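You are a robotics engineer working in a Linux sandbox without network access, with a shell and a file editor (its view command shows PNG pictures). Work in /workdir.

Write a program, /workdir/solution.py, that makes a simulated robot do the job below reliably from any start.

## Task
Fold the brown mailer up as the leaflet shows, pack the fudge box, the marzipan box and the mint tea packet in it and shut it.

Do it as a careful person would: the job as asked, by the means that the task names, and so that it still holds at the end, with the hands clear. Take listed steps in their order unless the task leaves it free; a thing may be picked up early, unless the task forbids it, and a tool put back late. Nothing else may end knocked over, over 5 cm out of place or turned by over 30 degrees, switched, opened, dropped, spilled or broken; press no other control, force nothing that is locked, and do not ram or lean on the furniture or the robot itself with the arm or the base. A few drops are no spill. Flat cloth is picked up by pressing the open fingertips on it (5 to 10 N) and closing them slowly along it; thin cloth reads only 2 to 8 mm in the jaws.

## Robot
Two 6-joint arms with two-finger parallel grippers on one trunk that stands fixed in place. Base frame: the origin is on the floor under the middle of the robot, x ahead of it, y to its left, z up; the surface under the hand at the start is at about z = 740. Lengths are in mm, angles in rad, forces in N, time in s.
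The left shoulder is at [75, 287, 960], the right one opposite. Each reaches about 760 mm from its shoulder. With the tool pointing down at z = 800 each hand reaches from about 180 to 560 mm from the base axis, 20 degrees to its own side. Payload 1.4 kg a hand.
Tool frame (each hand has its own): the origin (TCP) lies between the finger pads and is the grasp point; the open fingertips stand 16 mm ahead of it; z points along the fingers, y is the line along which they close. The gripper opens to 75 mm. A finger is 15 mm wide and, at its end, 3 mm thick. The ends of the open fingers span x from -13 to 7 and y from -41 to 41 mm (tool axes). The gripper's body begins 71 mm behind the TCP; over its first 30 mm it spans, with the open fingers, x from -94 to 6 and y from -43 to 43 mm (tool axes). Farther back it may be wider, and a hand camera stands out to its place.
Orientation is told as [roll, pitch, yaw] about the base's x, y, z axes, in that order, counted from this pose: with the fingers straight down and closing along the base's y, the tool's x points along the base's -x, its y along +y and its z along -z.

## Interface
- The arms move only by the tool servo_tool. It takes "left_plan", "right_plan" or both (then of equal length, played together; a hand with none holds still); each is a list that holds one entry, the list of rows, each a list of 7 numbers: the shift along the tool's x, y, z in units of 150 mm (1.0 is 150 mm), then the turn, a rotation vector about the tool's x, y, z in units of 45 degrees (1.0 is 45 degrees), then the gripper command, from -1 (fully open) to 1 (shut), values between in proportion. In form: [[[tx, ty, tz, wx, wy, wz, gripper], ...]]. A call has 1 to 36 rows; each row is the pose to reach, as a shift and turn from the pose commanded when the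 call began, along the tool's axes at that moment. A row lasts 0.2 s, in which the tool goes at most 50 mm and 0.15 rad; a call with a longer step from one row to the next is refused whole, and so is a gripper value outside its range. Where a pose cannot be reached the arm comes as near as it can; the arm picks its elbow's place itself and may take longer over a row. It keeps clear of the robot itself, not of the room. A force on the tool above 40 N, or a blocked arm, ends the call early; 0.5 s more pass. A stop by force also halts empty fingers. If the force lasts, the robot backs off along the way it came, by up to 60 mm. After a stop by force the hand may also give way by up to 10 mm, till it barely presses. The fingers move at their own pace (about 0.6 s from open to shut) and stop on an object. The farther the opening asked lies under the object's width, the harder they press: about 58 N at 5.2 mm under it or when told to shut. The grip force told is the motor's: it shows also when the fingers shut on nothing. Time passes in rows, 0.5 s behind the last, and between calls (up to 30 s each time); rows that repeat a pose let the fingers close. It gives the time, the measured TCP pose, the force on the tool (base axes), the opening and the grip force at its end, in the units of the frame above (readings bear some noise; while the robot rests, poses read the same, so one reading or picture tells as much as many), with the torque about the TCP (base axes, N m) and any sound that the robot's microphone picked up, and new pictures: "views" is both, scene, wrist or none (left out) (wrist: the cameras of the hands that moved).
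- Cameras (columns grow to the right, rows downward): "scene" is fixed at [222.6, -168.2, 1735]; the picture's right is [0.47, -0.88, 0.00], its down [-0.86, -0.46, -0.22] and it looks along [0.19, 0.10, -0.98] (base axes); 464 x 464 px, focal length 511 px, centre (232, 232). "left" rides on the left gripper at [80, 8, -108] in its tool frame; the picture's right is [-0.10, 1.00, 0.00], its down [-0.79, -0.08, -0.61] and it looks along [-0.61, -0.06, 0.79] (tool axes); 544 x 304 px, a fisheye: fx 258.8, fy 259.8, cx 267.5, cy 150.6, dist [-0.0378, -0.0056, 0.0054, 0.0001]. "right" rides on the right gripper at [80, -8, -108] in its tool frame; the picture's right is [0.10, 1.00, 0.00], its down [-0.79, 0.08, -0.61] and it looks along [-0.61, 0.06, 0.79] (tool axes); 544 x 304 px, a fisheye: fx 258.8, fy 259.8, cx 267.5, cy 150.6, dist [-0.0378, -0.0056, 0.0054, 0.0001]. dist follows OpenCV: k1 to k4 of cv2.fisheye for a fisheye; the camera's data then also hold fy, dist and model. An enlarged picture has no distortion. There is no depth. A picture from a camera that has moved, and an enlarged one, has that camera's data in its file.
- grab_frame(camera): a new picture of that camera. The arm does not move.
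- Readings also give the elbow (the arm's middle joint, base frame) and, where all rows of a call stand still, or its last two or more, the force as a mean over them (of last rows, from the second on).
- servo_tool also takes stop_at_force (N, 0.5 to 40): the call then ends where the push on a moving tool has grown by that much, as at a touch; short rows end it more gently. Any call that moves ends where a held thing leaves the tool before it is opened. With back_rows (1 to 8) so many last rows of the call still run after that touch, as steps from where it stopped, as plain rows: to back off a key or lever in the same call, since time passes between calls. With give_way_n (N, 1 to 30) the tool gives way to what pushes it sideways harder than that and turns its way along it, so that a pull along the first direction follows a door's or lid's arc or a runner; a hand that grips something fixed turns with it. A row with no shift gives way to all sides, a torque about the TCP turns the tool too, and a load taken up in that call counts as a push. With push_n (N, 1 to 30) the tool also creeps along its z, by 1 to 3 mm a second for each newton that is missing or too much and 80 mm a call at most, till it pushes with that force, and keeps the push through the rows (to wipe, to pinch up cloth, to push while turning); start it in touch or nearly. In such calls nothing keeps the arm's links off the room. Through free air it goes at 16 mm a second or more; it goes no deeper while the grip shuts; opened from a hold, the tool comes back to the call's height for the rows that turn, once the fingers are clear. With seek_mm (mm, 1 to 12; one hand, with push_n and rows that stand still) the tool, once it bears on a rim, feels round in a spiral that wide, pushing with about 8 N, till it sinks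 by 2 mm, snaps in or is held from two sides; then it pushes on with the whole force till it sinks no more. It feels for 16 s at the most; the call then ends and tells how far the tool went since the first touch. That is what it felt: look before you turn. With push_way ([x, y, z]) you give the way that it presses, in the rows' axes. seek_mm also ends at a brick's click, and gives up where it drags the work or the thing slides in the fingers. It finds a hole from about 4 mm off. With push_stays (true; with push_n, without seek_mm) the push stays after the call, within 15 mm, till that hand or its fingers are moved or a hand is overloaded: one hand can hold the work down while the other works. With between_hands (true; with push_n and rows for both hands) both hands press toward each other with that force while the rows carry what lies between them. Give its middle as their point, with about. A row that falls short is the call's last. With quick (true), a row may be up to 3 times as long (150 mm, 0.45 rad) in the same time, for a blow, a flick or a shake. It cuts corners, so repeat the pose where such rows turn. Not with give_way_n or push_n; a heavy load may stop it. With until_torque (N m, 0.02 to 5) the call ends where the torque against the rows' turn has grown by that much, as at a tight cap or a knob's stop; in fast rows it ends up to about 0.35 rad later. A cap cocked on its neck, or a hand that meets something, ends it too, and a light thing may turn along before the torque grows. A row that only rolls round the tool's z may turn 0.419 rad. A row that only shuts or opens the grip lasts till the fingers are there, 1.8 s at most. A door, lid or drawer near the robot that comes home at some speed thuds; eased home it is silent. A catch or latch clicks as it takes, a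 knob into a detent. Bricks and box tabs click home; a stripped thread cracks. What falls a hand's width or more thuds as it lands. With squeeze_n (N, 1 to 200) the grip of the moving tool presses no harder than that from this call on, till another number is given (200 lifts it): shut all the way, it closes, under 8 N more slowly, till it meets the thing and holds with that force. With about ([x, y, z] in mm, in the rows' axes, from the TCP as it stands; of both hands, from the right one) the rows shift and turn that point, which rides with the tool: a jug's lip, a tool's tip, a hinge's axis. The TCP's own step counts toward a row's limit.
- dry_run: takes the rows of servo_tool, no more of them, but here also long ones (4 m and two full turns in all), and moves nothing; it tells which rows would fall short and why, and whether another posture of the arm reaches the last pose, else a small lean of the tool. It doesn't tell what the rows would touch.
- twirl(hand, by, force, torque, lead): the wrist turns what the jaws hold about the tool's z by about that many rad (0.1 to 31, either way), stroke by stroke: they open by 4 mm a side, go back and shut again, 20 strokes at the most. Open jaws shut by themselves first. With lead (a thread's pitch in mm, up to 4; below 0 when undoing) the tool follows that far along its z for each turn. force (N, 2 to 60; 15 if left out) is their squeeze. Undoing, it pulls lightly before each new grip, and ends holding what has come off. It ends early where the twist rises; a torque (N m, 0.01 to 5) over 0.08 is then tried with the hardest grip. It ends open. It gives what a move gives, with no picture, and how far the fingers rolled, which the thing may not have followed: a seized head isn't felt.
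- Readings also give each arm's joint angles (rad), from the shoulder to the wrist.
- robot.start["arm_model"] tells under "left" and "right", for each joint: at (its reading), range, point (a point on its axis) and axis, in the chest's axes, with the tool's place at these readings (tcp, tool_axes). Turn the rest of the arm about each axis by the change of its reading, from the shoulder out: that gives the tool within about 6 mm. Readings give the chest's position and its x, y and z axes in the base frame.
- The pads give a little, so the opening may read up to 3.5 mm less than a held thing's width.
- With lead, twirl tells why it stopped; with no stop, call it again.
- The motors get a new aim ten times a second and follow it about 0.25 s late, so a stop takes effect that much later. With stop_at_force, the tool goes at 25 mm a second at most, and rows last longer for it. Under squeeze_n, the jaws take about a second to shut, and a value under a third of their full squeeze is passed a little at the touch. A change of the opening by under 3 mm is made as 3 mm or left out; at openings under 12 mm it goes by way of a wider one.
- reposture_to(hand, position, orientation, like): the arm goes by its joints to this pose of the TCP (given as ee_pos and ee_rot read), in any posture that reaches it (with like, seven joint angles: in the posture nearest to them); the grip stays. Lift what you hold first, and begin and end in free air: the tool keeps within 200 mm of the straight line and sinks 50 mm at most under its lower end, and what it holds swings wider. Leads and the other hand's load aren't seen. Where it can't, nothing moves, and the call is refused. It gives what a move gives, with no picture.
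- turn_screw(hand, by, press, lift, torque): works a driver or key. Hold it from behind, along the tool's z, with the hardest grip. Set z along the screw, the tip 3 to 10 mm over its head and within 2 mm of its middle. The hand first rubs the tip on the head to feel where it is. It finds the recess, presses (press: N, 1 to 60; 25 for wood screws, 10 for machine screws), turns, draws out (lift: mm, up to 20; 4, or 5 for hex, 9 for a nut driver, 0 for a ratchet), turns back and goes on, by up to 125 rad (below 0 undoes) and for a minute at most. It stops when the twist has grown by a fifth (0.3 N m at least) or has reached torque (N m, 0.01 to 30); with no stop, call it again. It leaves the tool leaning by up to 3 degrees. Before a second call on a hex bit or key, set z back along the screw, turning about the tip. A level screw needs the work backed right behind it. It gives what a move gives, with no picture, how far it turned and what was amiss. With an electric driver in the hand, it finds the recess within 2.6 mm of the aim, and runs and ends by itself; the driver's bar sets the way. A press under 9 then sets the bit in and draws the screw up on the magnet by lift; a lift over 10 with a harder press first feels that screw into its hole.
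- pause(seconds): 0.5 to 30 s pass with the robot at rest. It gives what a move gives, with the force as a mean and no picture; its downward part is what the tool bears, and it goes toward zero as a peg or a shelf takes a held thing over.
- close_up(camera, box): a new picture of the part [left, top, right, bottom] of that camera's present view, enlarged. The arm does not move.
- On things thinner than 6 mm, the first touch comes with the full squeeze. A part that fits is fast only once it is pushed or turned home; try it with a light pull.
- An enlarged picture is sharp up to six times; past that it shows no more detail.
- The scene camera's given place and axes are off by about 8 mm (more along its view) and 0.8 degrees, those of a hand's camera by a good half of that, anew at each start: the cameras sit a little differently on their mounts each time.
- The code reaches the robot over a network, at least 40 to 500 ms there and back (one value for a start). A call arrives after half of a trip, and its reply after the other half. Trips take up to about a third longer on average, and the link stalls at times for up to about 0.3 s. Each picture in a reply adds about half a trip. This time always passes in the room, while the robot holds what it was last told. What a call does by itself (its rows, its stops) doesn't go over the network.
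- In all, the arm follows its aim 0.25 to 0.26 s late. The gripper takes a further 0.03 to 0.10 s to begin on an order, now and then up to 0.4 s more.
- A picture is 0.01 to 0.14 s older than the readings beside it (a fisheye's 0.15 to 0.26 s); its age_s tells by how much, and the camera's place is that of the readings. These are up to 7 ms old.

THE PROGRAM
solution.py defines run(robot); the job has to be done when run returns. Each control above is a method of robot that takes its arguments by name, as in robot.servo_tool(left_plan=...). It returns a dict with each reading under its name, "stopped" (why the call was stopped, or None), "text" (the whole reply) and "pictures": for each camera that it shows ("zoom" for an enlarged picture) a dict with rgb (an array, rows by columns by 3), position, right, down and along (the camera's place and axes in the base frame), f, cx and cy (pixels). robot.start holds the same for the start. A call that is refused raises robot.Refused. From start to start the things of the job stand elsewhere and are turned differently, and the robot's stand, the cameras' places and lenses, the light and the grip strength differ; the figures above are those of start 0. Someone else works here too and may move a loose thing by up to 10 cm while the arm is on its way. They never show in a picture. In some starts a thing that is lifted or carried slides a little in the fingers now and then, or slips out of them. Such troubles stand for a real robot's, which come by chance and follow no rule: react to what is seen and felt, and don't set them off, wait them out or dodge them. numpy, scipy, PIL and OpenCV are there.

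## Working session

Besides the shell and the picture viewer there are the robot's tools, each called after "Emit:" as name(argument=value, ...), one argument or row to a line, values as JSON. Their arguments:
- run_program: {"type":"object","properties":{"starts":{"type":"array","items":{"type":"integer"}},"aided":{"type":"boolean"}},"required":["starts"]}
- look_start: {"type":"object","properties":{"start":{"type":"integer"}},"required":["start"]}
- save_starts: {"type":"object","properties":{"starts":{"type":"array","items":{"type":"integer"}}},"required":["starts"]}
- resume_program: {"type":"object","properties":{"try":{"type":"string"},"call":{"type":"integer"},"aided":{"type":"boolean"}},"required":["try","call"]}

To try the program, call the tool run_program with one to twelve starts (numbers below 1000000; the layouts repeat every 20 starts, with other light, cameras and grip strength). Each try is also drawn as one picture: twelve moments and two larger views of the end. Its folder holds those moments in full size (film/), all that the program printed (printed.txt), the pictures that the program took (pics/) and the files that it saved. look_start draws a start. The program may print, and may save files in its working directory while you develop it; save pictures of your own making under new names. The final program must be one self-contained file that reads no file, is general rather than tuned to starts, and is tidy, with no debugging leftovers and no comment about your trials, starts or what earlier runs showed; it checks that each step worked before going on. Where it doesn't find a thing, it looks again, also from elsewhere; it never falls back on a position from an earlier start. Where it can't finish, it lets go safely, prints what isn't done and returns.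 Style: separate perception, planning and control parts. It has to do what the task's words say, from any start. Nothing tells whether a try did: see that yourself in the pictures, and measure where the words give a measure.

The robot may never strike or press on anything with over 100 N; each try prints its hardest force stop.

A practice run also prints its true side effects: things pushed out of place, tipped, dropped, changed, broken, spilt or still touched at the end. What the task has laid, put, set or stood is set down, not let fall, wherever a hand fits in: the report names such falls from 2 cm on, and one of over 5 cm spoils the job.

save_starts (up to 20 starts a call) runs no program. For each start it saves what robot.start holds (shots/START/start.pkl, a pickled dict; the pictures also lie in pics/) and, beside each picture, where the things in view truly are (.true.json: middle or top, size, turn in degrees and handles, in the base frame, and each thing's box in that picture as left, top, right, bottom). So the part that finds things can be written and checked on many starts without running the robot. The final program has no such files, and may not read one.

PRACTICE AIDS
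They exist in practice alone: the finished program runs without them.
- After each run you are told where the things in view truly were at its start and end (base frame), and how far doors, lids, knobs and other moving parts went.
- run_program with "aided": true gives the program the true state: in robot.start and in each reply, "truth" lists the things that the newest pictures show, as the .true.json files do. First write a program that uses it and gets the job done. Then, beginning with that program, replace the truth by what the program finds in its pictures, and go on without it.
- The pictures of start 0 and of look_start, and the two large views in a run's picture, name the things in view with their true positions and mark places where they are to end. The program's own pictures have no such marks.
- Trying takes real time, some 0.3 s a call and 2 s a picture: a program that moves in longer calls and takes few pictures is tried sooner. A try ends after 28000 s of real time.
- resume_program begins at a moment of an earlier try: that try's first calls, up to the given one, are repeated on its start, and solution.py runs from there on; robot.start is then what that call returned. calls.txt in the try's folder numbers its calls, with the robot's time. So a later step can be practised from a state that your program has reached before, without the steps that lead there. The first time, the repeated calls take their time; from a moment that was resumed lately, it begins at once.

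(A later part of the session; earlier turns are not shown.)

```bash
cd /workdir && sed -n 275,301p src/d_vision.py; sed -n 1,18p src/e_sight.py; cat src/f_plan.py
```

```text
        """How far the ray towards each point goes to each panel; infinite where it misses."""
        faces = np.vstack([faces @ inverse(frame) for faces, frame in zip(FACES, self.frames)]).astype(np.float32)
        slope = faces[:, :3] @ (points.T / np.linalg.norm(points, axis=1)).astype(np.float32) + np.float32(1e-9)
        reach = -faces[:, 3:] / slope
        enter = np.maximum.reduceat(np.where(slope < 0, reach, 0), FIRST_FACE)
        leave = np.minimum.reduceat(np.where(slope > 0, reach, np.inf), FIRST_FACE)
        return np.where(enter < leave, enter, np.inf)

    def outline(self, view):
        """Where card ends in the picture; the parameters are the place's twist and the crease angles."""
        matrices, ranges = self.frames[RIM_PANEL, :3, :3], np.linalg.norm(self.rim, axis=1)
        along = np.einsum("nij,nj->ni", matrices, RIM_DIRECTION)
        outward, extent = across(self.rim, along)
        outward *= np.sign((outward * np.cross(along, matrices[:, :, 2])).sum(1))[:, None]
        half = np.where(RIM_IS_CREASE, 1, abs((outward * matrices[:, :, 2]).sum(1))) * CARD / 2
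        shown = np.flatnonzero(view.shows(view.pixels(self.rim)) & (extent > 0.3) & (ranges > 30))
        rim = self.rim + outward * half[:, None]
        beside = rim + outward * (1.0 + ranges / 200)[:, None]
        behind, before = np.split(self.depths(np.vstack([beside[shown], self.rim[shown]])) - np.tile(ranges[shown], 2), 2, 1)
        before[RIM_PANEL[shown], np.arange(len(shown))] = np.inf
        clear = (before.min(0) > -5) & (behind.min(0) > 9)
        rim, outward, panels, extent = (values[shown[clear]] for values in (rim, outward, RIM_PANEL, extent))
        pivots = np.array([apply(frame, panel.crease) for frame, panel in zip(self.frames, PANELS.values())])
        axes = np.array([frame[:3, :3] @ panel.axis for frame, panel in zip(self.frames, PANELS.values())])
        swings = np.einsum("nkj,kj->nk", np.cross(rim[:, None] - pivots, outward[:, None]), axes)
        slopes = np.hstack([rigid_slopes(rim, outward, self.place), np.radians(swings) * MOVED_BY[panels]])
        return Outline(rim, outward, slopes, 5 * extent, np.isfinite(behind.min(0)[clear]))


# ---------------------------------------------------------------- perception: the items

def block_outline(frame, size, view):
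    """The outline of a block that stands on a frame's origin, in a camera's axes."""
    eye = inverse(frame)[:3, 3] - UP * size[2] / 2
    places, directions = [np.zeros((0, 3))], [np.zeros((0, 3))]
    for a, b, c in ((0, 1, 2), (1, 2, 0), (2, 0, 1)):
        for sign_a, sign_b in ((1, 1), (1, -1), (-1, 1), (-1, -1)):
            if (eye[a] * sign_a > size[a] / 2) != (eye[b] * sign_b > size[b] / 2):
                ends = np.zeros((2, 3))
                ends[:, a], ends[:, b], ends[:, c] = sign_a, sign_b, (-1, 1)
                points, along = polyline((ends + UP) * size / 2, 3)
                places.append(points)
                directions.append(along)
    points = apply(frame, np.vstack(places))
    outward, extent = across(points, np.vstack(directions) @ frame[:3, :3].T)


# ---------------------------------------------------------------- planning: keys
# Keys are planned in the mailer's axes for the left hand and the left side. The right hand gets their mirror image.

OPEN = 75.0
WORK_X, FLAT_X, OVERFOLD_X, WORK_Y = 365.0, (325.0, 338.0), 300.0, (-60.0, 120.0)
MIRROR = np.diag([1.0, -1.0, 1.0, 1.0])
BACK_EAR, FRONT_EAR = "left back ear", "left front ear"
TRAY = {"back": 90}


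class Key:
    """A pose of the tool, its opening, and the force and moment (N m) that it is to exert there."""

    def __init__(self, t, width, force=(0, 0, 0), at=None, moment=(0, 0, 0)):
        self.t, self.width = t, width
        self.force, self.moment = vec(*force), vec(*moment)
        self.at = apply(t, TIP) if at is None else vec(*at)

    def moved(self, motion):
        matrix = motion[:3, :3]
        return Key(motion @ self.t, self.width, matrix @ self.force, apply(motion, self.at), matrix @ self.moment)

    def off(self, u=0, v=0, z=0, back=0, width=None):
        """The key without its load, shifted, drawn back along the fingers, or with another opening."""
        return Key(shift(u, v, z) @ self.t @ shift(0, 0, -back), self.width if width is None else width)

    def on_side(self, side):
        if side == "left":
            return self
        flip = vec(1, -1, 1)
        return Key(MIRROR @ self.t @ MIRROR, self.width, flip * self.force, flip * self.at, -flip * self.moment)


def attitude(yaw, near, out):
    """Fingers down and turned by yaw; then the hand leans towards the robot and to the left."""
    up = unit(vec(-np.tan(np.radians(near)), np.tan(np.radians(out)), 1))
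    axis = np.cross(UP, up)
    return rotation(axis / np.sinc(np.arccos(up[2]) / np.pi)) @ rotation(UP * np.radians(yaw)) @ FINGERS_DOWN


def leaning(near, out):
    """Fingers that close along v, leaning towards the robot and then rolled to the left."""
    return rotation(-X * np.radians(out)) @ rotation(-Y * np.radians(near)) @ FINGERS_DOWN


def key_at(point, matrix, width, tool_point=TIP, force=(0, 0, 0)):
    """The key that puts a point of the tool at a point and exerts a force there."""
    return Key(pose(matrix, vec(*point) - matrix @ tool_point), width, force, point)


def low_corner(matrix, y):
    """The lower corner of a fingertip."""
    return vec(6 if matrix[2, 0] < 0 else -7, y, 16)


def spot(name, angles, u, v, z=0):
    return apply(folded(name, angles), (u, v, z))


def carried(grip, name, angles):
    """For a tool pose that grips a panel at some angles: the tool's pose as a function of the angles."""
    relative = inverse(folded(name, angles)) @ grip
    return lambda new_angles: folded(name, new_angles) @ relative


# ---------------------------------------------------------------- planning: looking

def lookout(yaw, near, out, place):
    return Key(pose(attitude(yaw, near, out), place), OPEN)


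REST = lookout(-10, 0, 15, (-40, 215, 190))
OTHER_LOOKOUTS = [lookout(-90, 0, 24, (0, 185, 230)), lookout(-20, 15, 15, (10, 215, 260))]
CALIBRATION_LOOKOUTS = [lookout(10, 32, 10, (80, 130, 130)), lookout(-60, 20, 40, (30, 130, 110)),
                        lookout(-90, 0, 12, (10, 130, 150)), lookout(25, 5, 35, (-30, 170, 110)), REST]
LID_LOOKOUT = lookout(-90, 0, 42, (-30, 145, 95))
TRAY_LOOKOUT = lookout(0, 12, 0, (-35, 8, 140))
ITEM_LOOKOUTS = [lookout(0, 12, 0, (60, 260, 190)), lookout(0, 30, 0, (140, 190, 170)),
                 lookout(0, -14, 0, (-90, 290, 170)), lookout(30, 15, 0, (60, 330, 190))]


# ---------------------------------------------------------------- planning: the flat blank

def slide_key(z, press=0):
    """Shut fingertips over the flat side wall."""
    return key_at((40, 118, CARD + z), FINGERS_DOWN, 0, force=-press * UP)


def drag_keys(start, end, press):
    """A fingertip that presses on the blank drags it from one pose to another; it overshoots, as friction holds it back."""
    way = (end[:3, 3] - start[:3, 3]) / max(distance(start, end), 10)
    return [Key(t, 0, press * (way / 2 - UP)) for t in (start, shift(9 * way) @ end)]


def press_key(place, z, press=0):
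    """Both open fingertips on the blank, to pin it."""
    return key_at((*place, CARD + z), attitude(-90, 0, 28), 60, (6, 0, 16), -press * UP)


def ear_key(angle, yaw, lean, depth, push, lift):
    """The outer finger's pad against the edge or the underside of the back ear."""
    frame, matrix = folded(BACK_EAR, {BACK_EAR: angle}), attitude(yaw, 10, lean)
    along, normal = frame[:3, 1], frame[:3, 2]
    tip = apply(frame, (86, 144, 0)) + depth * (matrix[:, 2] if matrix[:, 2] @ normal < 0 else -along)
    return key_at(tip, matrix, 40, low_corner(matrix, 20), lift * normal - push * along)


def ear_lift():
    """The pad rubs the flat ear's edge up off the table."""
    return [ear_key(*row) for row in ((0, 12, 9, 0, 11, 0), (4, 12, 9, 0, 11, 0.5), (8, 12, 9, 0, 11, 1),
                                      (12, 11, 10, 0, 11, 1), (16, 10, 12, 0, 11, 1), (20, 9, 15, 0, 11, 1.5),
                                      (25, 7, 20, 0, 10, 1.5), (30, 5, 25, 0, 9, 2), (37, 3, 30, 0, 8, 2.5),
                                      (45, 0, 33, 0, 7, 3), (52, 0, 33, 0, 6, 3))]


def ear_sweep(angle, top):
    """The finger gets under the raised ear and sweeps it far over, since it springs back."""
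    depth = min((54 * sin(angle) - 3) / cos(30), 20)
    rows = [(37, 32, depth, 4, 1.5), (50, 33, depth, 3, 2), (62, 30, 14, 1, 2), (75, 26, 15, 0, 2), (90, 22, 16, 0, 2.5),
            (110, 18, 16, 0, 3), (130, 15, 16, 0, 3), (top, 15, 16, 0, 3.5)]
    rows = [(angle, 30, depth, 0, 0), (angle + 5, 30, depth, 3, 0.5)] + [row for row in rows if row[0] > angle + 10]
    return [ear_key(a, 0, *rest) for a, *rest in rows]


# ---------------------------------------------------------------- planning: front and back walls

EAR_PAD = vec(-4, 0, 5)


def ear_grip(angles, u, spin):
    """The jaws round the raised back ear, the handle for the back wall; the hand is upright at a wall angle of spin."""
    t = tool_pose(vec(u, EAR_V + 42, CARD / 2), vec(-sin(spin), -cos(spin), 0), -UP, EAR_PAD)
    return Key(folded(BACK_EAR, angles) @ t, 30)


def sprung_back(angle):
    """Where a crease comes to rest after it has been held at an angle."""
    return 0.63 * (angle - 12)


def back_wall_key(grip, wall, press, pull, limit=90):
    """The hand that holds the ear at an angle of the back wall; past a limit the ear turns in the pads."""
    place = apply(grip({"back": wall, BACK_EAR: 89}), EAR_PAD)
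    matrix = grip({"back": min(wall, limit), BACK_EAR: 89})[:3, :3]
    return Key(pose(matrix, place - matrix @ EAR_PAD), 0, (-pull, 0, -press), place)


def raising_key(grip, wall):
    """The pads' torque alone is too weak for the crease: the hand helps by a pull at first and by a press later."""
    return back_wall_key(grip, wall, np.interp(wall, (15, 35, 50, 75), (0, 3, 7, 11)), np.interp(wall, (15, 30, 48, 75), (4, 7, 7, 2)))


def lid_down_key(wall, gap=0):
    """Shut fingertips on the lid's inside: they lay it on the table, which tips the base up."""
    return key_at(spot("back", {"back": wall}, 160, 40, CARD + gap), attitude(0, 22, 0), 0)


def front_grip(tilt, wall, width, v=35, depth=32, spin=20):
    """The jaws round the front wall."""
    t = tool_pose(vec(-BASE_U - depth, v, CARD / 2), vec(cos(spin), -sin(spin), 0), UP)
    return Key(folded("front", {"base": tilt, "front": wall}) @ t, width)


def tipped_front_grip(tilt, wall):
    """The hand comes steeper than the front wall stands, so as to stay clear of the trunk."""
    key = front_grip(tilt, wall, 60)
    return key.moved(turn(Y, np.clip(max(100 - tilt, 56) - tilt - wall, 0, 32), key.at))


def front_wall_key(tilt, wall, moment, press=None):
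    """The hand folds the front wall, and bears down on the crease so that the base stays on its back edge."""
    press = moment * 1000 / (2 * BASE_U) if press is None else press
    return Key(front_grip(tilt, wall, 0).t, 0, -press * UP, spot("base", {"base": tilt}, -BASE_U, 35), moment * Y)


def front_ear_sweep(angle, top):
    """Shut fingertips push the front ear round, far past the right angle."""
    hinge, keys = vec(-61, EAR_V, 30), []
    for a in [angle - 24] + [a for a in (0, 25, 50, 75, 100, 115, 128) if angle - 5 < a < top - 8] + [top]:
        along, normal = vec(sin(a), cos(a), 0), vec(cos(a), -sin(a), 0)
        tip = hinge + along * 46 - normal * np.interp(a, (0, 25, 100, 146), (11, 16, 8, 6)) + UP * np.interp(a, (0, 90), (-3, 2))
        keys.append(key_at(tip, attitude(-90, 0, np.interp(a, (25, 120), (20, 42))), 0, force=normal * max(a, 0) / 38))
    return keys


# ---------------------------------------------------------------- planning: rolling a side wall

def roll_key(v, z, out, width, near, push, u):
    return key_at((u, v, z), leaning(near, out), width, (0, width / 2, 16), -push * Y)


def straddle_key(z, out, width, near, u):
    """The outer finger props the outer wall while the inner finger folds the inner wall down."""
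    matrix, outer = leaning(near, out), vec(u, 96, z)
    inner = outer - matrix[:, 1] * width
    lever = (inner - (0, 88, 66))[1:]
    fold = np.degrees(np.arctan2(-lever[0], lever[1])) % 360
    folding = (280 + 1.2 * fold) / max(np.hypot(*lever), 20) * vec(0, -cos(fold), -sin(fold))
    at = outer if out > 3 else vec(u, 96, 62)
    propping = max(0, (480 - np.cross(inner - (0, BASE_V, 0), folding)[0]) / at[2] + 1.5)
    return Key(key_at(outer, matrix, width, (0, width / 2, 16)).t, width, folding - propping * Y, at,
               np.cross(inner - at, folding) / 1000)


def roll_sweep():
    """From under the side's edge to the outer wall standing upright between the fingers."""
    return [roll_key(*row) for row in ((212, 22, 50, 0, 8, 0, 30), (196, 48, 48, 0, 12, 1, 30), (182, 62, 48, 15, 20, 2, 25),
                                       (160, 62, 48, 46, 28, 3, 15), (135, 56, 48, 60, 32, 4, 10),
                                       (114, 52, 48, 60, 34, 5, 8))]


def roll_over():
    return [straddle_key(*row) for row in ((48, 48, 58, 36, 8), (50, 35, 46, 38, 10), (52, 18, 35, 41, 12),
                                           (48, 6, 29, 44, 22), (38, 0, 25, 48, 32), (28, 0, 23, 49, 40))]


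def clamp_key(width=0, push=0, press=0):
    """The jaws round the rolled wall; the palm can press its top strip down."""
    return Key(roll_key(90, 28, 0, 0, 48, 0, 34).t, width, (0, -push, -press), (-35, 90, 67))


class Holder:
    """The hand that holds the mailer down with a force at a point, and with a moment that keeps the back wall up."""

    def __init__(self, t, at, press, moment):
        self.t, self.at, self.press, self.moment = t, at, press, moment

    def key(self, tilt=0, push=0, prop=0):
        """It can tilt the mailer about its own side, which lifts the other side, or brace it against the other hand."""
        return Key(turn(X, -tilt, (0, BASE_V, 0)) @ self.t, 0, (0, -push, -self.press), self.at, (prop, -self.moment, 0))


# ---------------------------------------------------------------- planning: the items

CARRY_Z, GATE_U, GATE_V = 30.0, -25.0, 205.0
PACKING_PITCH, FETCHING_PITCHES = 18.0, (18.0, 6.0, -6.0, -18.0, 36.0)
PACKED_V, FINGER_ROOM = 64.5, 7.0
TRAY_RIM = Shape(np.eye(4), [0 if name in ("base", "lid", "flap") or "wing" in name else 90 for name in NAMES]).rim[::2]


def hand_beside(box, place):
    return "left" if place[1, 3] > box[1, 3] else "right"


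def item_grip(pitch):
    """The tool's pose on an item, whose origin is the middle of its underside."""
    return tool_pose(vec(-np.clip(pitch, -18, 18), 0, 7), vec(sin(pitch), 0, -cos(pitch)), Y, (0, 0, 12))


class Carriage:
    """A grip on an item and the item's poses on its way, judged by the arm's reach and the hand's clearance."""

    def __init__(self, arm, pitch, route, obstacles):
        self.grip, self.route = item_grip(pitch), route
        tools = [blend(a, b, part) @ self.grip for a, b in zip(route[1:], route[2:]) for part in np.linspace(0, 1, 6)]
        room = min(arm.room(t) for t in [route[0] @ self.grip] + tools[::2] + tools[-1:])
        gap = min(hand_gap(t, obstacles) for t in tools + [shift(z * UP) @ tools[0] for z in (-CARRY_Z, 50, 100)])
        self.feasible = room > -0.1 and gap > 10
        self.merit = (self.feasible + min(room, 0.05) + min(gap, 22) / 200 - abs(pitch - PACKING_PITCH) / 1000
                      - abs(yaw_of(inverse(route[0]) @ route[-1])) / 5000)


def best_carriage(arm, place, goal, obstacles, pitches=(PACKING_PITCH,)):
    """The best way to take an item by either end and bring it, low over the table, to above a goal."""
    carriages = []
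    for start in (place, place @ turn(UP, 180)):
        lifted, high = (shift(CARRY_Z * UP) @ t for t in (start, goal))
        (x, y, z), (goal_x, goal_y, _) = lifted[:3, 3], high[:3, 3]
        vias = [pose(t[:3, :3], position) for t, position in
                ((high, (x, y, z)), (lifted, (goal_x, goal_y, z)), (lifted, (x, goal_y, z)), (high, (x, goal_y, z)))]
        carriages += [Carriage(arm, pitch, [start, lifted, via, high], obstacles)
                      for via in [blend(lifted, high, 0.5)] + vias for pitch in pitches]
    return max(carriages, key=lambda carriage: carriage.merit)


def packing_carriage(arms, place, tray):
    """The hand on an item's side, and how it brings the item to the gate beside the tray."""
    hand = hand_beside(tray, place)
    return hand, best_carriage(arms[hand], place, tray @ shift(GATE_U, SIDE[hand] * GATE_V, 0), apply(tray, TRAY_RIM))


def handier_y(arms, place, tray):
    """The nearest place across the table for the tray at which an item can be packed; None if there is none."""
    ys = sorted(range(-90, 151, 30), key=lambda y: abs(y - tray[1, 3]))
    return next((y for y in ys if packing_carriage(arms, place, on_table(WORK_X, y, 0))[1].feasible), None)


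def free_slot(name, spans):
    """Where across the tray an item is let down, given the spans of those in it, and how high the floor is there."""
    _, width, height = ITEMS[name]

    def room(v):
        return min([max(low - v, v - high) - width / 2 for low, high in spans] + [FINGER_ROOM])

    places = np.arange(-75, 76 - width) + width / 2
    v = max(places, key=lambda v: room(v) - abs(v - clear_of_wings(name, v)) / 20 + v / 200)
    return (v, 0.0) if room(v) > 2 else (0.0, height)


def clear_of_wings(name, v):
    """The nearest place across the tray where the lid's wings come down beside an item and not on it."""
    return np.clip(v, ITEMS[name][1] / 2 - PACKED_V, PACKED_V - ITEMS[name][1] / 2)


def footprint(name, place, margin=0.0):
    half = ITEMS[name][:2] / 2 + np.asarray(margin)
    return apply(place, [(a * half[0], b * half[1], 0) for a, b in ((1, 1), (-1, 1), (-1, -1), (1, -1))])


def overlapping(a, b):
    return cv2.intersectConvexConvex(*(cv2.convexHull(np.float32(p)[:, :2].copy()) for p in (a, b)))[0] > 0


def work_areas(box, goal):
    """What the blank sweeps on its way to a goal and in its later shifts, and where the fingers work beside it."""
    flat = [np.c_[panel.outline, 0 * panel.outline[:, 0]] for panel in PANELS.values()]
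    areas = [np.vstack([apply(blend(box, goal, part), corners) for part in (0, 0.5, 1)]) for corners in flat]
    x, y, _ = goal[:3, 3]
    for x_range, v in (((x + 70, x + 120), 185), ((OVERFOLD_X - 55, WORK_X + 60), 226), ((WORK_X + 15, WORK_X + 45), 245)):
        areas.append(np.array([(along, y + s * v) for along in x_range for s in (1, -1)]))
    return areas


def in_the_way(name, place, areas):
    return any(overlapping(footprint(name, place, 8), area) for area in areas)


def free_spots(name, items, ground, box, areas):
    """Places on an item's side of the mailer with room for it and the fingers, outside some areas; the nearest first."""
    here = items[name]
    others = [footprint(other, place, 12) for other, place in items.items() if other != name]
    side = np.sign(apply(inverse(box), here[:3, 3])[1])
    spots = [box @ shift(u, side * v, 0) for u in range(10, 236, 25) for v in range(210, 290, 15)]
    spots = [spot for spot in spots if not in_the_way(name, spot, areas)
             and not any(overlapping(footprint(name, spot, 12), other) for other in others)
             and ground.share_free(footprint(name, spot, (4, 22))) > 0.97]
    return sorted(spots, key=lambda spot: distance(spot, here) + 2 * abs(apply(inverse(box), spot[:3, 3])[1]))


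def work_place(box, items, ground):
    """Where the flat blank is worked: near the middle of the free table, with few items to be moved out of the way."""
    def trouble(goal):
        areas = work_areas(box, goal)
        hindering = [name for name, place in items.items() if in_the_way(name, place, areas)]
        return abs(goal[1, 3] - middle) + sum(25 if free_spots(name, items, ground, goal, areas) else 200 for name in hindering)

    x, middle = np.clip(box[0, 3], *FLAT_X), ground.middle(box[1, 3])
    return min((on_table(x, np.clip(middle + aside, *WORK_Y), 0) for aside in range(-40, 41, 10)), key=trouble)


# ---------------------------------------------------------------- planning: flap, wings and lid

def flap_grip(lid, flap, width=0, moment=0, push=0):
    """The jaws round the tuck flap."""
    angles = {**TRAY, "lid": lid, "flap": flap}
    t = folded("flap", angles) @ tool_pose(vec(FLAP_U + 26, 45, CARD / 2), vec(-cos(45), -sin(45), 0), -UP)
    return Key(t, width, -folded("lid", angles)[:3, 2] * push, spot("lid", angles, FLAP_U, 45, CARD / 2), -moment * Y)


def wing_key(lid, wing, width, push=0, reach=40, gap=0):
    """The front finger's tip on the outside of the wing; the rear finger props the lid."""
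    frame, matrix = folded("left wing", {**TRAY, "lid": lid, "left wing": wing}), attitude(90, 0, 58)
    corner = low_corner(matrix, -np.sign(matrix[0, 1]) * width / 2)
    return key_at(apply(frame, (180, WING_V + reach, -gap)), matrix, width, corner, frame[:3, 2] * push)


def wing_sweep(lid, angle):
    rows = ((28, 52, 3, 41), (52, 54, 3, 40), (80, 54, 4, 36), (100, 52, 5, 37), (118, 46, 5), (135, 36, 4), (150, 26, 2),
            (160, 13))
    return [wing_key(lid, angle, 54, gap=gap) for gap in (25, 5)] + [wing_key(lid, *row) for row in rows if row[0] > angle + 5]


FLAP_REACH, LID_REACH, TUCKING_FLAP = 33.0, 73.0, 107.0


def corner_hand(near):
    return rotation(-Y * np.radians(near)) @ attitude(-90, 0, 35)


def leverage(rest):
    """A lid that rests far forward hardly resists, so the finger has to press farther out on the flap."""
    return np.interp(rest, (20, 35), (0, 13))


def tuck_key(lid, flap, farther, gap=0):
    """The front finger presses on the flap and so draws the lid down; the rear one is close behind the lid."""
    reach, near = np.interp(lid, (10, 46), (18, 28)) + farther, np.interp(lid, (10, 46), (-14, 0))
    front, width = spot("flap", {**TRAY, "lid": lid, "flap": flap}, FLAP_U + reach, 8, -gap), 54 + 1.5 * farther
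    return key_at(front, corner_hand(near), width, (6, -width / 2, 16), vec(-1, 0, -3) * (gap == 0))


def pinch_rows(rest, flap):
    """Lid angle, flap angle and push, step by step from a flap angle on, for a lid that rests at an angle."""
    return [(max(48, rest + np.interp(bend, (76, 97), (9, -3))), bend, np.interp(bend, (69, 90, 125), (2, 3.2, 9.2)))
            for bend in range(69, 126, 7) if bend > min(flap + 5, 89)]


def pinch_key(lid, flap, push, farther):
    """The fingertips pinch the corner of flap and lid: the opening sets the flap's bend, the height sets the lid's."""
    angles = {**TRAY, "lid": lid, "flap": flap}
    front, rear = spot("flap", angles, FLAP_U + FLAP_REACH + farther, 8), spot("lid", angles, LID_U + LID_REACH, 8)
    span = rear - front
    matrix = corner_hand(np.degrees(np.arctan2(span[2], span[0])))
    return key_at((front + rear) / 2, matrix, min(OPEN, np.linalg.norm(span)), (6, 0, 16), (push, 0, -1.8 - 0.4 * push))


def pinched_angles(t, width):
    """The angles of lid and flap at which they lie against the two fingertips."""
    def slant(tip, hinge):
        return np.degrees(np.arctan2(hinge[0] - tip[0], tip[2] - hinge[2])) % 360

    front, rear = sorted(apply(t, [(6, s * width / 2, 16) for s in (1, -1)]), key=lambda tip: tip[0])
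    lid = wrap(slant(rear, spot("back", TRAY, LID_U, 0))) + 1
    return lid, slant(front, spot("lid", {**TRAY, "lid": lid}, FLAP_U, 0)) - lid + 5


def backstop_key(gap, push=0):
    """Shut fingertips behind the back wall."""
    matrix = attitude(-32, -14, 55)
    return key_at((BASE_U + CARD / 2 + gap, -6, 48), matrix, 0, (6, 0, 16), -push * X)


def lid_key(lid, press, near=-4, width=OPEN, push=0):
    """The rear finger's tip on the lid."""
    point = spot("lid", {**TRAY, "lid": lid}, LID_U + LID_REACH, 8)
    return key_at(point, corner_hand(near), width, (6, width / 2, 16), (push, 0, -press))
```

```bash
cd /workdir && cat src/g_control.py src/h_job.py
```

```text
# ---------------------------------------------------------------- control: the arms

SAG = vec(0, 0, 2)


class Control:
    """Turns key poses into rows for the servo tool and keeps the latest readings."""

    def __init__(self, robot):
        self.robot, self.reading, self.clicks = robot, robot.start, 0
        self.arms = {hand: Arm(robot.start, hand) for hand in SIDE}
        self.errors = {hand: ArmError(arm, hand) for hand, arm in self.arms.items()}
        self.aim = {hand: self.measured(hand) for hand in SIDE}
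        self.opening = {hand: self.width(hand) for hand in SIDE}

    def measured(self, hand):
        matrix = Rotation.from_euler("xyz", self.reading[hand + "_ee_rot"]).as_matrix() @ FINGERS_DOWN
        return pose(matrix, self.reading[hand + "_ee_pos"])

    def tool(self, hand):
        """Where the tool truly is."""
        return self.errors[hand].true_pose(self.measured(hand))

    def width(self, hand):
        return self.reading[hand + "_width"]

    def grip(self, hand):
        return self.reading[hand + "_finger_force"]

    def force(self, hand):
        return vec(*self.reading[hand + "_wrist_force"])

    def resync(self, hand):
        """In free air the hand rests near its command: what lies beyond the joints' friction is a lost count."""
        here, aim = self.measured(hand), self.aim[hand]
        off = here[:3, 3] + SAG - aim[:3, 3]
        twist = rotvec_of(here @ inverse(aim))
        self.aim[hand] = pose(rotation(twist - np.clip(twist, -0.012, 0.012)) @ aim[:3, :3],
                              aim[:3, 3] + off - np.clip(off, -1.5, 1.5))

    def between(self, stations, step):
        """Rows that lead from the present aim through the stations, none longer than a step."""
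        rows = {hand: [(self.aim[hand], self.opening[hand])] for hand in stations}
        for index in range(max(len(way) for way in stations.values())):
            goals = {hand: way[min(index, len(way) - 1)] for hand, way in stations.items()}
            ways = [inverse(rows[hand][-1][0]) @ goal for hand, (goal, _) in goals.items()]
            count = int(np.ceil(max(max(np.linalg.norm(way[:3, 3]) / step, np.linalg.norm(rotvec_of(way)) / 0.13, 1)
                                    for way in ways) - 1e-6))
            for hand, (goal, width) in goals.items():
                origin = rows[hand][-1][0]
                rows[hand] += [(blend(origin, goal, (k + 1) / count), width) for k in range(count)]
        return {hand: way[1:] for hand, way in rows.items()}

    def command(self, hand, key):
        arm, error = self.arms[hand], self.errors[hand]
        return arm.eased(key.t, lambda t: arm.loaded(error.read_pose(t), key.force, key.at, key.moment))

    def rows(self, plans, step, hold):
        """The poses and openings, row by row and all within reach, that lead each hand through its keys."""
        rows = self.between({hand: [(self.command(hand, key), key.width) for key in keys] for hand, keys in plans.items()}, step)
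        rows = self.between({hand: [(self.arms[hand].eased(t, margin=REACH_MARGIN / 3), width) for t, width in way]
                             for hand, way in rows.items()}, step)
        return {hand: way + way[-1:] * hold for hand, way in rows.items()}

    def call(self, rows, **options):
        for hand, way in rows.items():
            ways = [(inverse(self.aim[hand]) @ t, width) for t, width in way]
            options[hand + "_plan"] = [[[*(t[:3, 3] / 150), *(rotvec_of(t) / (np.pi / 4)), 1 - 2 * width / OPEN]
                                        for t, width in ways]]
            if "push_n" in options:
                options["push_way"] = list(self.aim[hand][:3, :3].T @ -UP)
        self.reading = self.robot.servo_tool(**options)
        self.clicks += str(self.reading.get("heard")).count("click")
        for hand, way in rows.items():
            self.aim[hand], self.opening[hand] = way[-1]
        short = [hand for hand in rows if any(name.startswith(hand + " hand out of") for name in self.reading)]
        for hand in SIDE if self.reading["stopped"] else short:
            self.aim[hand] = self.measured(hand)
        return not (self.reading["stopped"] or short)

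    def move(self, plans, step=30.0, hold=1, views="none", free=False, through_slips=True, **options):
        """Leads the hands through their keys; tells whether they got to the end."""
        rows = self.rows(plans, step, hold)
        standing = {hand: [(self.aim[hand], self.opening[hand])] for hand in SIDE if hand not in plans}
        while any(rows.values()):
            last = all(len(way) <= 36 for way in rows.values())
            if self.call({hand: way[:36] for hand, way in rows.items()}, views=views if last else "none", **options):
                rows = {hand: way[36:] for hand, way in rows.items()}
                continue
            slip = re.search(r"row (\d+).*left the tool", self.reading["stopped"] or "")
            if not (slip and through_slips):
                return False
            rows = self.between({**standing, **{hand: way[int(slip[1]) - 1:] for hand, way in rows.items()}}, step)
        for hand in plans if free else ():
            self.resync(hand)
        return True

    def pause(self, seconds):
        self.reading = self.robot.pause(seconds=seconds)

    def picture(self, hand):
        """The picture that came with the latest readings, or else a new one."""
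        pictures = self.reading.get("pictures", {})
        return (pictures if hand in pictures else self.robot.grab_frame(camera=hand)["pictures"])[hand]


# ---------------------------------------------------------------- control: hands and eyes at the mailer

HOLDS_CARD, ROLLED_WIDTH = 1.0, 11.5


class Hindered(Exception):
    """An attempt has to be broken off; it may be made again."""


class Unfinished(Exception):
    """A step cannot be done."""


def named(side, angles):
    """Crease angles planned for the left side under their names for a side, and the other way round."""
    if side == "left":
        return dict(angles)
    return {re.sub("left|right", lambda word: OTHER[word[0]], name): angle for name, angle in angles.items()}


class Bench:
    """Moves the hands in the mailer's axes and looks at the mailer."""

    def __init__(self, robot):
        self.control = Control(robot)
        self.sight = Sight(self.control.errors)
        self.frame, self.home = on_table(WORK_X, 0, 0), None
        self.resting, self.locked = set(), set()

    @property
    def angles(self):
        return self.sight.belief.angles

    def near_hand(self):
        return "left" if self.frame[1, 3] > 0 else "right"

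    def tool(self, hand):
        """The tool's pose in the mailer's axes, as the left hand would have it."""
        t = inverse(self.frame) @ self.control.tool(hand)
        return t if hand == "left" else MIRROR @ t @ MIRROR

    def move(self, plans, **options):
        """Leads the hands through keys in the base's axes."""
        self.resting -= set(plans)
        if not self.control.move(plans, **options):
            raise Hindered(self.control.reading["stopped"] or "a pose is out of reach")

    def go_both(self, plans, **options):
        self.move({hand: [key.on_side(hand).moved(self.frame) for key in keys] for hand, keys in plans.items()}, **options)

    def go(self, hand, *keys, **options):
        self.go_both({hand: keys}, **options)

    def approach(self, hand, *keys):
        """Goes through free air to the last key and checks from there that the mailer lies as expected."""
        self.go(hand, *keys, step=40, hold=2, free=True, views="wrist")
        self.glance(hand)

    def grasp(self, hand, key, back=55):
        """Takes the card that a key's open jaws surround, coming along the fingers."""
        self.approach(hand, key.off(back=back, z=65), key.off(back=back))
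        self.go(hand, key, step=15)
        self.go(hand, key.off(width=0), hold=4, squeeze_n=200)
        self.check_hold(hand)

    def bear_down(self, hand, key):
        """Nears a pressing key from just above it and then feels for its force."""
        eased = key.moved(shift(3 * UP))
        self.go(hand, eased, step=5)
        self.go(hand, eased, hold=4, push_n=-key.force[2])

    def check_hold(self, hand):
        if self.control.width(hand) < HOLDS_CARD:
            raise Hindered(f"the {hand} hand holds no card")

    def let_go(self, hand, width=34, back=70):
        key = Key(self.tool(hand), self.control.opening[hand])
        self.go(hand, key, key.off(width=width), key.off(width=width), key.off(back=back, width=width), free=True, squeeze_n=200)

    def in_reach(self, hand, lookout):
        """A lookout in the base's axes: square to the robot and not too far out, however the mailer lies."""
        return lookout.on_side(hand).moved(on_table(*np.clip(self.frame[:2, 3], (330, -90), (370, 130)), 0))

    def rest(self, *hands, views="none"):
        """Takes the hands up and out to where they overlook the mailer; one after the other if need be."""
        def go_out(movers):
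            plans = {}
            for hand in movers:
                here = Key(self.tool(hand), self.control.opening[hand])
                lifted = here.off(v=25, z=np.clip(150 - here.t[2, 3], 0, None)).on_side(hand).moved(self.frame)
                plans[hand] = [lifted, self.in_reach(hand, REST)][hand in self.resting:]
            self.move(plans, step=45, hold=2, free=True, views=views, squeeze_n=200)
            self.resting |= set(movers)

        try:
            go_out(hands)
        except Hindered:
            for hand in sorted(hands, key=lambda hand: -self.tool(hand)[2, 3]):
                self.disentangle(hand)
                go_out([hand])

    def disentangle(self, hand):
        """Brings a hand that is stuck at the trunk or at the other arm up and upright, by whichever way is open."""
        for way in ((30, 0), (0, 40), (60, 40), (-40, 40), (0, 0)):
            here = self.control.tool(hand)
            upright = blend(here, pose(self.in_reach(hand, REST).t[:3, :3], here[:3, 3]), 0.4)
            rise = np.clip(TABLE_Z + 200 - here[2, 3], 0, 60)
            if self.control.move({hand: [Key(shift(way[0], way[1] * SIDE[hand], rise) @ upright, self.control.opening[hand])]}):
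                return

    def get_clear(self, *hands):
        """Lets go of whatever the hands touch and draws them back."""
        for hand in sorted(set(hands) - self.resting):
            self.control.resync(hand)
            try:
                self.let_go(hand, min(OPEN, self.control.width(hand) + 24))
            except Hindered:
                pass

    def shots(self, hands):
        return [self.sight.shot(hand, self.control.picture(hand), self.control.measured(hand)) for hand in hands]

    def shots_from(self, lookout):
        """Pictures of both hands from a lookout, or from as near to it as they get."""
        self.resting = set()
        self.control.move({hand: [self.in_reach(hand, lookout)] for hand in SIDE}, step=45, hold=2, free=True, views="wrist")
        return self.shots(SIDE)

    def follow_belief(self):
        box = self.sight.belief.box
        self.frame = shift(box[:3, 3]) @ turn(UP, yaw_of(box))

    def glance(self, hand):
        """Corrects the belief by a hand's picture; one that does not fit is taken again once the arm has settled."""
        prior = self.sight.belief.assuming(self.folded_creases(), 2, slide=3)
        fit = self.sight.refine(self.shots([hand]), prior)
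        if fit.share <= GOOD_SHARE:
            self.control.pause(1.0)
            self.control.resync(hand)
            fit = self.sight.refine(self.shots([hand]), prior)
        if fit.against > 12 and fit.share < 0.45:
            raise Hindered("the mailer is not where it was")
        self.follow_belief()

    def folded_creases(self):
        """The creases that may have moved by themselves; the lid's does once it stands on the back wall."""
        return {name: angle for name, angle in self.angles.items()
                if (abs(angle) > 5 or name == "lid" and self.locked) and name not in self.locked}

    def lock(self, angles):
        self.locked |= set(angles)
        self.sight.adopt(self.sight.belief.knowing(angles))

    def survey(self, outcomes=({},), measure=(), slide=8.0):
        """Finds out which outcome came about and where the mailer is; looks from elsewhere while that is unclear."""
        self.rest(*SIDE, views="wrist")
        shots = self.shots(SIDE)
        before = self.sight.belief.assuming(self.folded_creases(), 3, slide=slide)
        priors = [before.assuming(outcome) for outcome in outcomes]
        for lookout in [None] + OTHER_LOOKOUTS:
            shots += self.shots_from(lookout) if lookout else []
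            best, *rivals = self.sight.ranked(shots, priors)
            rivals = [rival for rival in rivals if any(abs(rival.angles[name] - best.angles[name]) > 8 for name in measure)]
            if (best.share > GOOD_SHARE and all(best.doubt(name) < 3.5 for name in measure)
                    and all(rival.score < best.score - 6 for rival in rivals)):
                break
        if not self.resting:
            self.rest(*SIDE)
        if best.share < 0.55:
            raise Unfinished("the mailer cannot be made out")
        self.sight.adopt(best)
        self.follow_belief()

    def calibrate(self):
        """Finds the blank, and learns from views of it how the hands and their cameras truly lie."""
        control, sight, seen = self.control, self.sight, []

        def note():
            for hand in SIDE:
                seen.append((hand, control.picture(hand), control.measured(hand)))
                sight.learn_camera(*seen[-1], control.width(hand))
            return [sight.shot(*view) for view in seen[-2:]]

        for lookout in [None, REST] + OTHER_LOOKOUTS:
            if lookout:
                self.shots_from(lookout)
            if sight.find_blank(note()):
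                break
        else:
            raise Unfinished("the blank was not found")
        self.follow_belief()
        for lookout in [REST] + CALIBRATION_LOOKOUTS:
            self.shots_from(lookout)
            note()
        self.resting = set(SIDE)
        shots = [sight.shot(*view) for view in seen]
        sight.adopt(Belief.at_start(sight.belief.box).assuming(slide=10))
        for pair in zip(shots[::2], shots[1::2]):
            if sight.refine(pair, sight.belief).share <= GOOD_SHARE:
                sight.refine(pair, sight.belief.searched(pair))
        self.follow_belief()
        sight.map_ground(shots)
        sight.spot_items(shots, ITEMS)
```

```bash
cd /workdir && sed -n 1,330p src/i_steps.py
```

```text
# ---------------------------------------------------------------- control: the job's steps

ROLLED = {"back ear": 90, "front ear": 90, "outer": 90, "top": 84, "inner": 96}


def each(crease, *angles, **others):
    """Outcomes that differ in one crease's angle."""
    return [{crease: angle, **others} for angle in angles]


class Job(Bench):
    """The steps of the job. Each is attempted, checked by sight and attempted again if need be."""

    def __init__(self, robot):
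        super().__init__(robot)
        self.packed = {}

    def attempt(self, what, action):
        try:
            action()
        except Hindered as trouble:
            print(f"{what}: {trouble}")
            self.get_clear(*SIDE)

    def achieve(self, what, done, action, outcomes=lambda: [{}], measure=(), tries=5):
        for _ in range(tries):
            if done():
                return
            self.attempt(what, self.square_up if self.has_strayed() else action)
            self.survey(outcomes(), measure)
        if not done():
            raise Unfinished(what)

    def lies_at(self, goal, slack=15.0):
        off = inverse(goal) @ self.frame
        return np.hypot(*off[:2, 3]) < slack and abs(yaw_of(off)) < slack / 3

    def toward(self, hand, x=None, y=None):
        """The motion, in a hand's planning axes, that brings the mailer square to a place."""
        here = self.frame[:3, 3]
        motion = inverse(self.frame) @ on_table(here[0] if x is None else x, here[1] if y is None else y, 0)
        return motion if hand == "left" else MIRROR @ motion @ MIRROR

    def shifted(self, hand, motion):
        motion = motion if hand == "left" else MIRROR @ motion @ MIRROR
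        self.frame = self.frame @ motion
        self.home = None if self.home is None else self.frame
        self.sight.adopt(self.sight.belief.assuming(box=self.sight.belief.box @ motion, slide=4))

    def has_front(self):
        return self.angles["front"] > 60

    def has_strayed(self):
        return self.home is not None and not self.lies_at(self.home, 36) and max(self.angles["lid"], self.angles["base"]) < 15

    def square_up(self):
        if not self.has_front():
            return self.slide_blank(self.home)
        self.shift_tray(np.clip(self.frame[1, 3], *WORK_Y) if self.locked else self.home[1, 3])

    def shift_tray(self, y):
        hand = self.near_hand()
        self.hold_front_wall(hand, self.angles["front"], 3, y)
        self.let_go(hand)

    # -- room to work

    def make_room(self):
        self.find_items(ITEMS)
        self.sight.ground.add([footprint(*item) for item in self.sight.items.items()])
        goal = work_place(self.frame, self.sight.items, self.sight.ground)
        for name in ITEMS:
            self.put_aside(name, goal)
        self.achieve("sliding the blank square", lambda: self.lies_at(goal), lambda: self.slide_blank(goal))
        self.home = goal

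    def slide_blank(self, goal):
        press, plans = 8, {}
        self.go_both({hand: [slide_key(120), slide_key(10)] for hand in SIDE}, free=True)
        for hand in SIDE:
            self.bear_down(hand, slide_key(0, press))
            plans[hand] = drag_keys(*(frame @ slide_key(3).on_side(hand).t for frame in (self.frame, goal)), press)
        self.move(plans, step=10, push_n=press)
        self.shifted("left", inverse(self.frame) @ goal)
        self.go_both({hand: [slide_key(8), slide_key(70)] for hand in SIDE}, free=True)

    # -- ears, back wall and front wall

    def fold_back_ear(self, hand):
        ear = f"{hand} back ear"
        self.achieve(f"folding the {ear}", lambda: self.angles[ear] > 76, lambda: self.work_back_ear(hand),
                     lambda: each(ear, 0, 12, 25, 45, 65, 85), [ear], tries=7)

    def pin(self, hand, place):
        self.approach(hand, press_key(place, 120).off(v=30), press_key(place, 60))
        self.go(hand, press_key(place, 10), press_key(place, 3, 3), step=12)
        self.bear_down(hand, press_key(place, 0, 22))

    def unpin(self, hand, place):
        self.go(hand, press_key(place, 5), press_key(place, 50).off(v=10), free=True)

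    def work_back_ear(self, hand):
        angle = self.angles[f"{hand} back ear"]
        self.pin(OTHER[hand], (75, 60))
        if angle < 11:
            self.lift_back_ear(hand)
        else:
            self.sweep_back_ear(hand, angle)
        self.unpin(OTHER[hand], (75, 60))

    def lift_back_ear(self, hand):
        keys = ear_lift()
        start = keys[0]

        def beside(v, z, force):
            return Key(start.off(v=v, z=z).t, start.width, force, start.at)

        def contact():
            return apply(self.tool(hand) @ inverse(start.t), start.at) - start.at

        self.approach(hand, start.off(v=30, z=120), start.off(v=10, z=50))
        self.go(hand, start.off(v=10, z=10), step=20)
        self.go(hand, beside(10, -1, -4 * UP), step=5)
        table = contact()[2] + 0.12 * (self.control.force(hand)[2] - 3)
        self.go(hand, beside(3, table, -5 * UP), beside(0, table, (0, -11, -7)), step=6)
        keys = [key.moved(shift(0, contact()[1], table)) for key in keys]
        self.go(hand, *keys, step=10, hold=10)
        self.go(hand, keys[-3].off(v=8), keys[-3].off(v=35, z=10), keys[-3].off(v=45, z=70), step=15, free=True)

    def sweep_back_ear(self, hand, angle):
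        keys = ear_sweep(angle, 148)
        self.approach(hand, keys[0].off(v=40, z=120), keys[0].off(v=22, z=45))
        self.go(hand, keys[0].off(v=20), keys[0], step=8)
        self.go(hand, *keys[1:], step=10, hold=25)
        self.go(hand, keys[-3], keys[-4].off(v=18), keys[-4].off(v=45, z=70), free=True)

    def fold_back_wall(self, lowest=33):
        """Raises the back wall so far that the lid's weight does not tip the mailer."""
        def done():
            return self.angles["back"] > lowest and (self.angles["base"] < 12 or not self.has_front())

        def outcomes():
            return each("back", 0, 20, 32, 45, base=0) + [{"back": angle, "base": angle} for angle in (15, 28, 42)]

        self.achieve("raising the back wall", done, self.raise_back_wall, outcomes, ["back"])

    def take_back_ear(self, hand, u, spin):
        self.grasp(hand, ear_grip(named(hand, self.angles), u, spin), back=50)
        return carried(self.tool(hand), BACK_EAR, named(hand, self.angles))

    def raise_back_wall(self):
        """One hand holds the base down while the other turns the wall up by its ear, as far as the wrist allows."""
        holder, wall = self.near_hand(), self.angles["back"]
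        hand, spin = OTHER[holder], min(wall + np.interp(abs(self.frame[1, 3]), (60, 120), (12, 7)), 42)
        if self.has_front():
            self.hold_front_wall(holder, self.angles["front"], 22)
        else:
            self.pin(holder, (0, 42))
        self.sight.adopt(self.sight.belief.assuming({"base": 0}, 1))
        grip, top = self.take_back_ear(hand, 84, spin), spin + 42
        self.go(hand, *(raising_key(grip, angle) for angle in np.linspace(wall + 12, top, 5)), step=6, hold=25)
        self.check_hold(hand)
        self.go(hand, *(back_wall_key(grip, sprung_back(top) + more, 2, 0) for more in (15, 2)), step=8)
        self.let_go(hand)
        if self.has_front():
            self.let_go(holder)
        else:
            self.unpin(holder, (0, 42))

    def fold_front_wall(self):
        def outcomes():
            back, ears = self.angles["back"], {f"{side} front ear": -3 for side in SIDE}
            return (each("front", 0, 30, 55, 70, 83, base=0, back=back - 3, **ears) + each("front", 0, 20, 83, base=back)
                    + [{"front": 83, "base": 18, "back": 18}])

        self.achieve("folding the front wall", lambda: self.angles["front"] > 78, self.work_front_wall, outcomes,
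                     ["front", "base"], tries=7)

    def work_front_wall(self):
        hand, tilt, wall, back = self.near_hand(), self.angles["base"], self.angles["front"], self.angles["back"]
        if tilt + wall < 30:
            self.approach(hand, lid_down_key(back, 30).off(u=-20, z=60), lid_down_key(back, 25))
            self.go(hand, *(lid_down_key(angle) for angle in np.linspace(back, 6, 4)), step=10)
            self.go(hand, lid_down_key(6).off(z=130), free=True)
            return
        self.grasp(hand, tipped_front_grip(tilt, wall), back=44)
        self.shifted(hand, self.toward(hand, OVERFOLD_X))
        raising = [(tilt, 40, 0.3), (0.6 * tilt, 62, 0.45), (3 + 0.1 * tilt, 86, 0.55), (2, 100, 0.6)]
        self.go(hand, *(front_wall_key(*row) for row in raising if row[1] > wall), step=15)
        self.check_hold(hand)
        self.go(hand, front_wall_key(2, 118, 0.7), front_wall_key(0, 130, 0.75), front_wall_key(0, 144, 0.85), hold=28)
        self.check_hold(hand)
        self.go(hand, front_wall_key(1, 120, 0.5))
        self.shifted(hand, self.toward(hand, WORK_X))
        self.go(hand, front_wall_key(2, 105, 0.3), front_wall_key(1, 86, 0))
        self.let_go(hand)

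    def hold_front_wall(self, hand, wall, press, y=None):
        """Grips the front wall, sets the mailer square and bears down on it."""
        self.grasp(hand, front_grip(self.angles["base"], self.angles["front"], 36, 31, 28, 28))
        t = carried(self.tool(hand), "front", self.angles)({"front": wall})
        self.shifted(hand, self.toward(hand, WORK_X, y))
        self.sight.adopt(self.sight.belief.assuming({"base": 0}))
        self.go(hand, Key(t, 0).off(z=3), step=15)
        self.bear_down(hand, Key(t, 0, -press * UP, (-BASE_U, 31, 0)))
        self.check_hold(hand)

    def fold_front_ear(self, hand):
        ear = f"{hand} front ear"
        self.achieve(f"folding the {ear}", lambda: self.angles[ear] > 76, lambda: self.sweep_front_ear(hand),
                     lambda: each(ear, 0, 30, 55, 70, 85), [ear])

    def sweep_front_ear(self, hand):
        keys = front_ear_sweep(self.angles[f"{hand} front ear"], 136)
        self.hold_front_wall(OTHER[hand], 85, 22)
        self.approach(hand, keys[0].off(back=130, width=OPEN), keys[0].off(back=70, width=OPEN))
        self.go(hand, keys[0].off(back=60, width=OPEN), keys[0].off(back=60), keys[0], step=20)
        self.go(hand, *keys[1:], step=12, hold=25)
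        self.check_hold(OTHER[hand])
        clear = front_ear_sweep(60, 146)[0]
        self.go(hand, keys[-2], front_ear_sweep(100, 146)[0], clear, clear.off(v=30, z=70), step=15, free=True)
        self.let_go(OTHER[hand])

    # -- side walls

    def is_rolled(self, side):
        return self.angles[f"{side} outer"] > 80 and self.angles[f"{side} top"] + self.angles[f"{side} inner"] > 165

    def side_outcomes(self, side):
        rolled = {"back": 90, "front": 89, **{f"left {part}": angle for part, angle in ROLLED.items()}}
        sprung = [{"left outer": outer, "left top": top, "left inner": inner}
                  for outer, top, inner in ((0, 0, 0), (20, 5, 5), (45, 10, 5), (45, 45, 25), (48, 50, 50))]
        return [named(side, outcome) for outcome in [rolled] + sprung]

    def roll_side(self, side):
        clicks = self.control.clicks
        self.achieve(f"rolling the {side} wall", lambda: self.is_rolled(side), lambda: self.roll(side),
                     lambda: self.side_outcomes(side), [f"{side} outer"], tries=6)
        self.lock({f"{side} {part}": angle for part, angle in ROLLED.items()})
        if self.is_rolled(OTHER[side]):
            self.lock({"base": 0, "front": 89.5, "back": 90})
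        for _ in range(2):
            if self.control.clicks < clicks + 2:
                self.attempt(f"pressing the {side} wall home", lambda: (self.clamp(side), self.press_home(side)))
                self.survey()

    def hold_back_wall(self, hand):
        """Grips a back ear and holds the back wall upright; returns the holder, and the key that eases the wall back."""
        wall = self.angles["back"]
        grip, limit = self.take_back_ear(hand, 94, min(wall - self.angles["base"], 44)), min(wall, 44) + 40

        def key(angle, press, pull, limit=limit):
            return back_wall_key(grip, angle, press, pull, limit).moved(shift(3 * UP))

        rows = [(wall + 3, 5, 1), (60, 10, 3), (72, 13, 5), (limit, 15, 6)]
        self.go(hand, *(key(*row) for row in rows if row[0] > wall), step=6)
        self.check_hold(hand)
        self.go(hand, key(90, 20, 8), step=5, hold=8, squeeze_n=26, push_n=20)
        self.go(hand, key(90, 20, 8), hold=3, squeeze_n=200)
        self.check_hold(hand)
        return Holder(key(87, 0, 0, limit - 4).t, (BASE_U, 85, 0), 20, 0.75), key(72, 3, 0, limit - 15)

    def clamp(self, hand):
        """Grips a rolled wall."""
        key = clamp_key(width=40)
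        self.approach(hand, key.off(z=140), key.off(z=70))
        self.go(hand, key, step=15)
        self.go(hand, key.off(width=0), hold=4, squeeze_n=200)
        self.check_hold(hand)

    def squeeze_wall(self, hand):
        """Shuts the jaws till the inner wall lies against the outer one; lifts a little if its tabs catch on the base."""
        for lift in (0, 4, 8, 4):
            keys = [key.moved(shift(lift * UP)) for key in (clamp_key(20, push=5), clamp_key(push=3))]
            self.go(hand, *keys, hold=6, squeeze_n=200)
            if self.control.width(hand) < ROLLED_WIDTH:
                return
        raise Hindered("the inner wall does not come upright")

    def press_home(self, hand):
        """With the jaws lightly round a rolled wall, the palm presses on it till its two tabs click."""
        clicks = self.control.clicks
        self.go(hand, clamp_key(), hold=3, squeeze_n=12)
        if self.control.grip(hand) > 22:
            self.go(hand, clamp_key(14), clamp_key(), hold=5, squeeze_n=200)
            self.go(hand, clamp_key(), hold=3, squeeze_n=12)
        beyond = 0
        for depth in range(1, 19):
            self.go(hand, clamp_key(press=min(3 * depth, 24)).moved(shift(-depth * UP)))
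            beyond += self.control.clicks > clicks + 1
            if beyond > 3 or np.linalg.norm(self.control.force(hand)) > 33:
                break
        self.go(hand, clamp_key(), hold=3, squeeze_n=200)
        self.let_go(hand, 30, 90)

    def roll(self, hand):
        holder, sweep, clicks = OTHER[hand], roll_sweep(), self.control.clicks
        self.fold_back_wall(29)
        if self.is_rolled(holder):
            self.clamp(holder)
            holding, easing = Holder(self.tool(holder), (10, 85, 0), 18, 0), None
        else:
            holding, easing = self.hold_back_wall(holder)
        try:
            self.go(hand, sweep[0].off(v=45, z=100), sweep[0].off(v=33), step=40, free=True)
            self.go(holder, holding.key(tilt=9))
            self.go(hand, sweep[0], step=12)
            self.go(holder, holding.key(push=4, prop=0.9))
            self.check_hold(holder)
            self.go(hand, *sweep[1:], step=12)
            self.check_hold(holder)
            self.go(hand, *roll_over(), step=10)
            self.squeeze_wall(hand)
            self.press_home(hand)
        except Hindered as trouble:
            print(f"rolling the {hand} wall: {trouble}")
            self.get_clear(hand)
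        if easing and self.control.clicks == clicks:
            self.go(holder, easing, step=8)
        self.let_go(holder, 30, 90)

    # -- the items

    def find_items(self, names):
        """Looks about for items that have not been seen."""
        for lookout in ITEM_LOOKOUTS:
            missing = [name for name in names if name not in self.sight.items]
            if missing:
```

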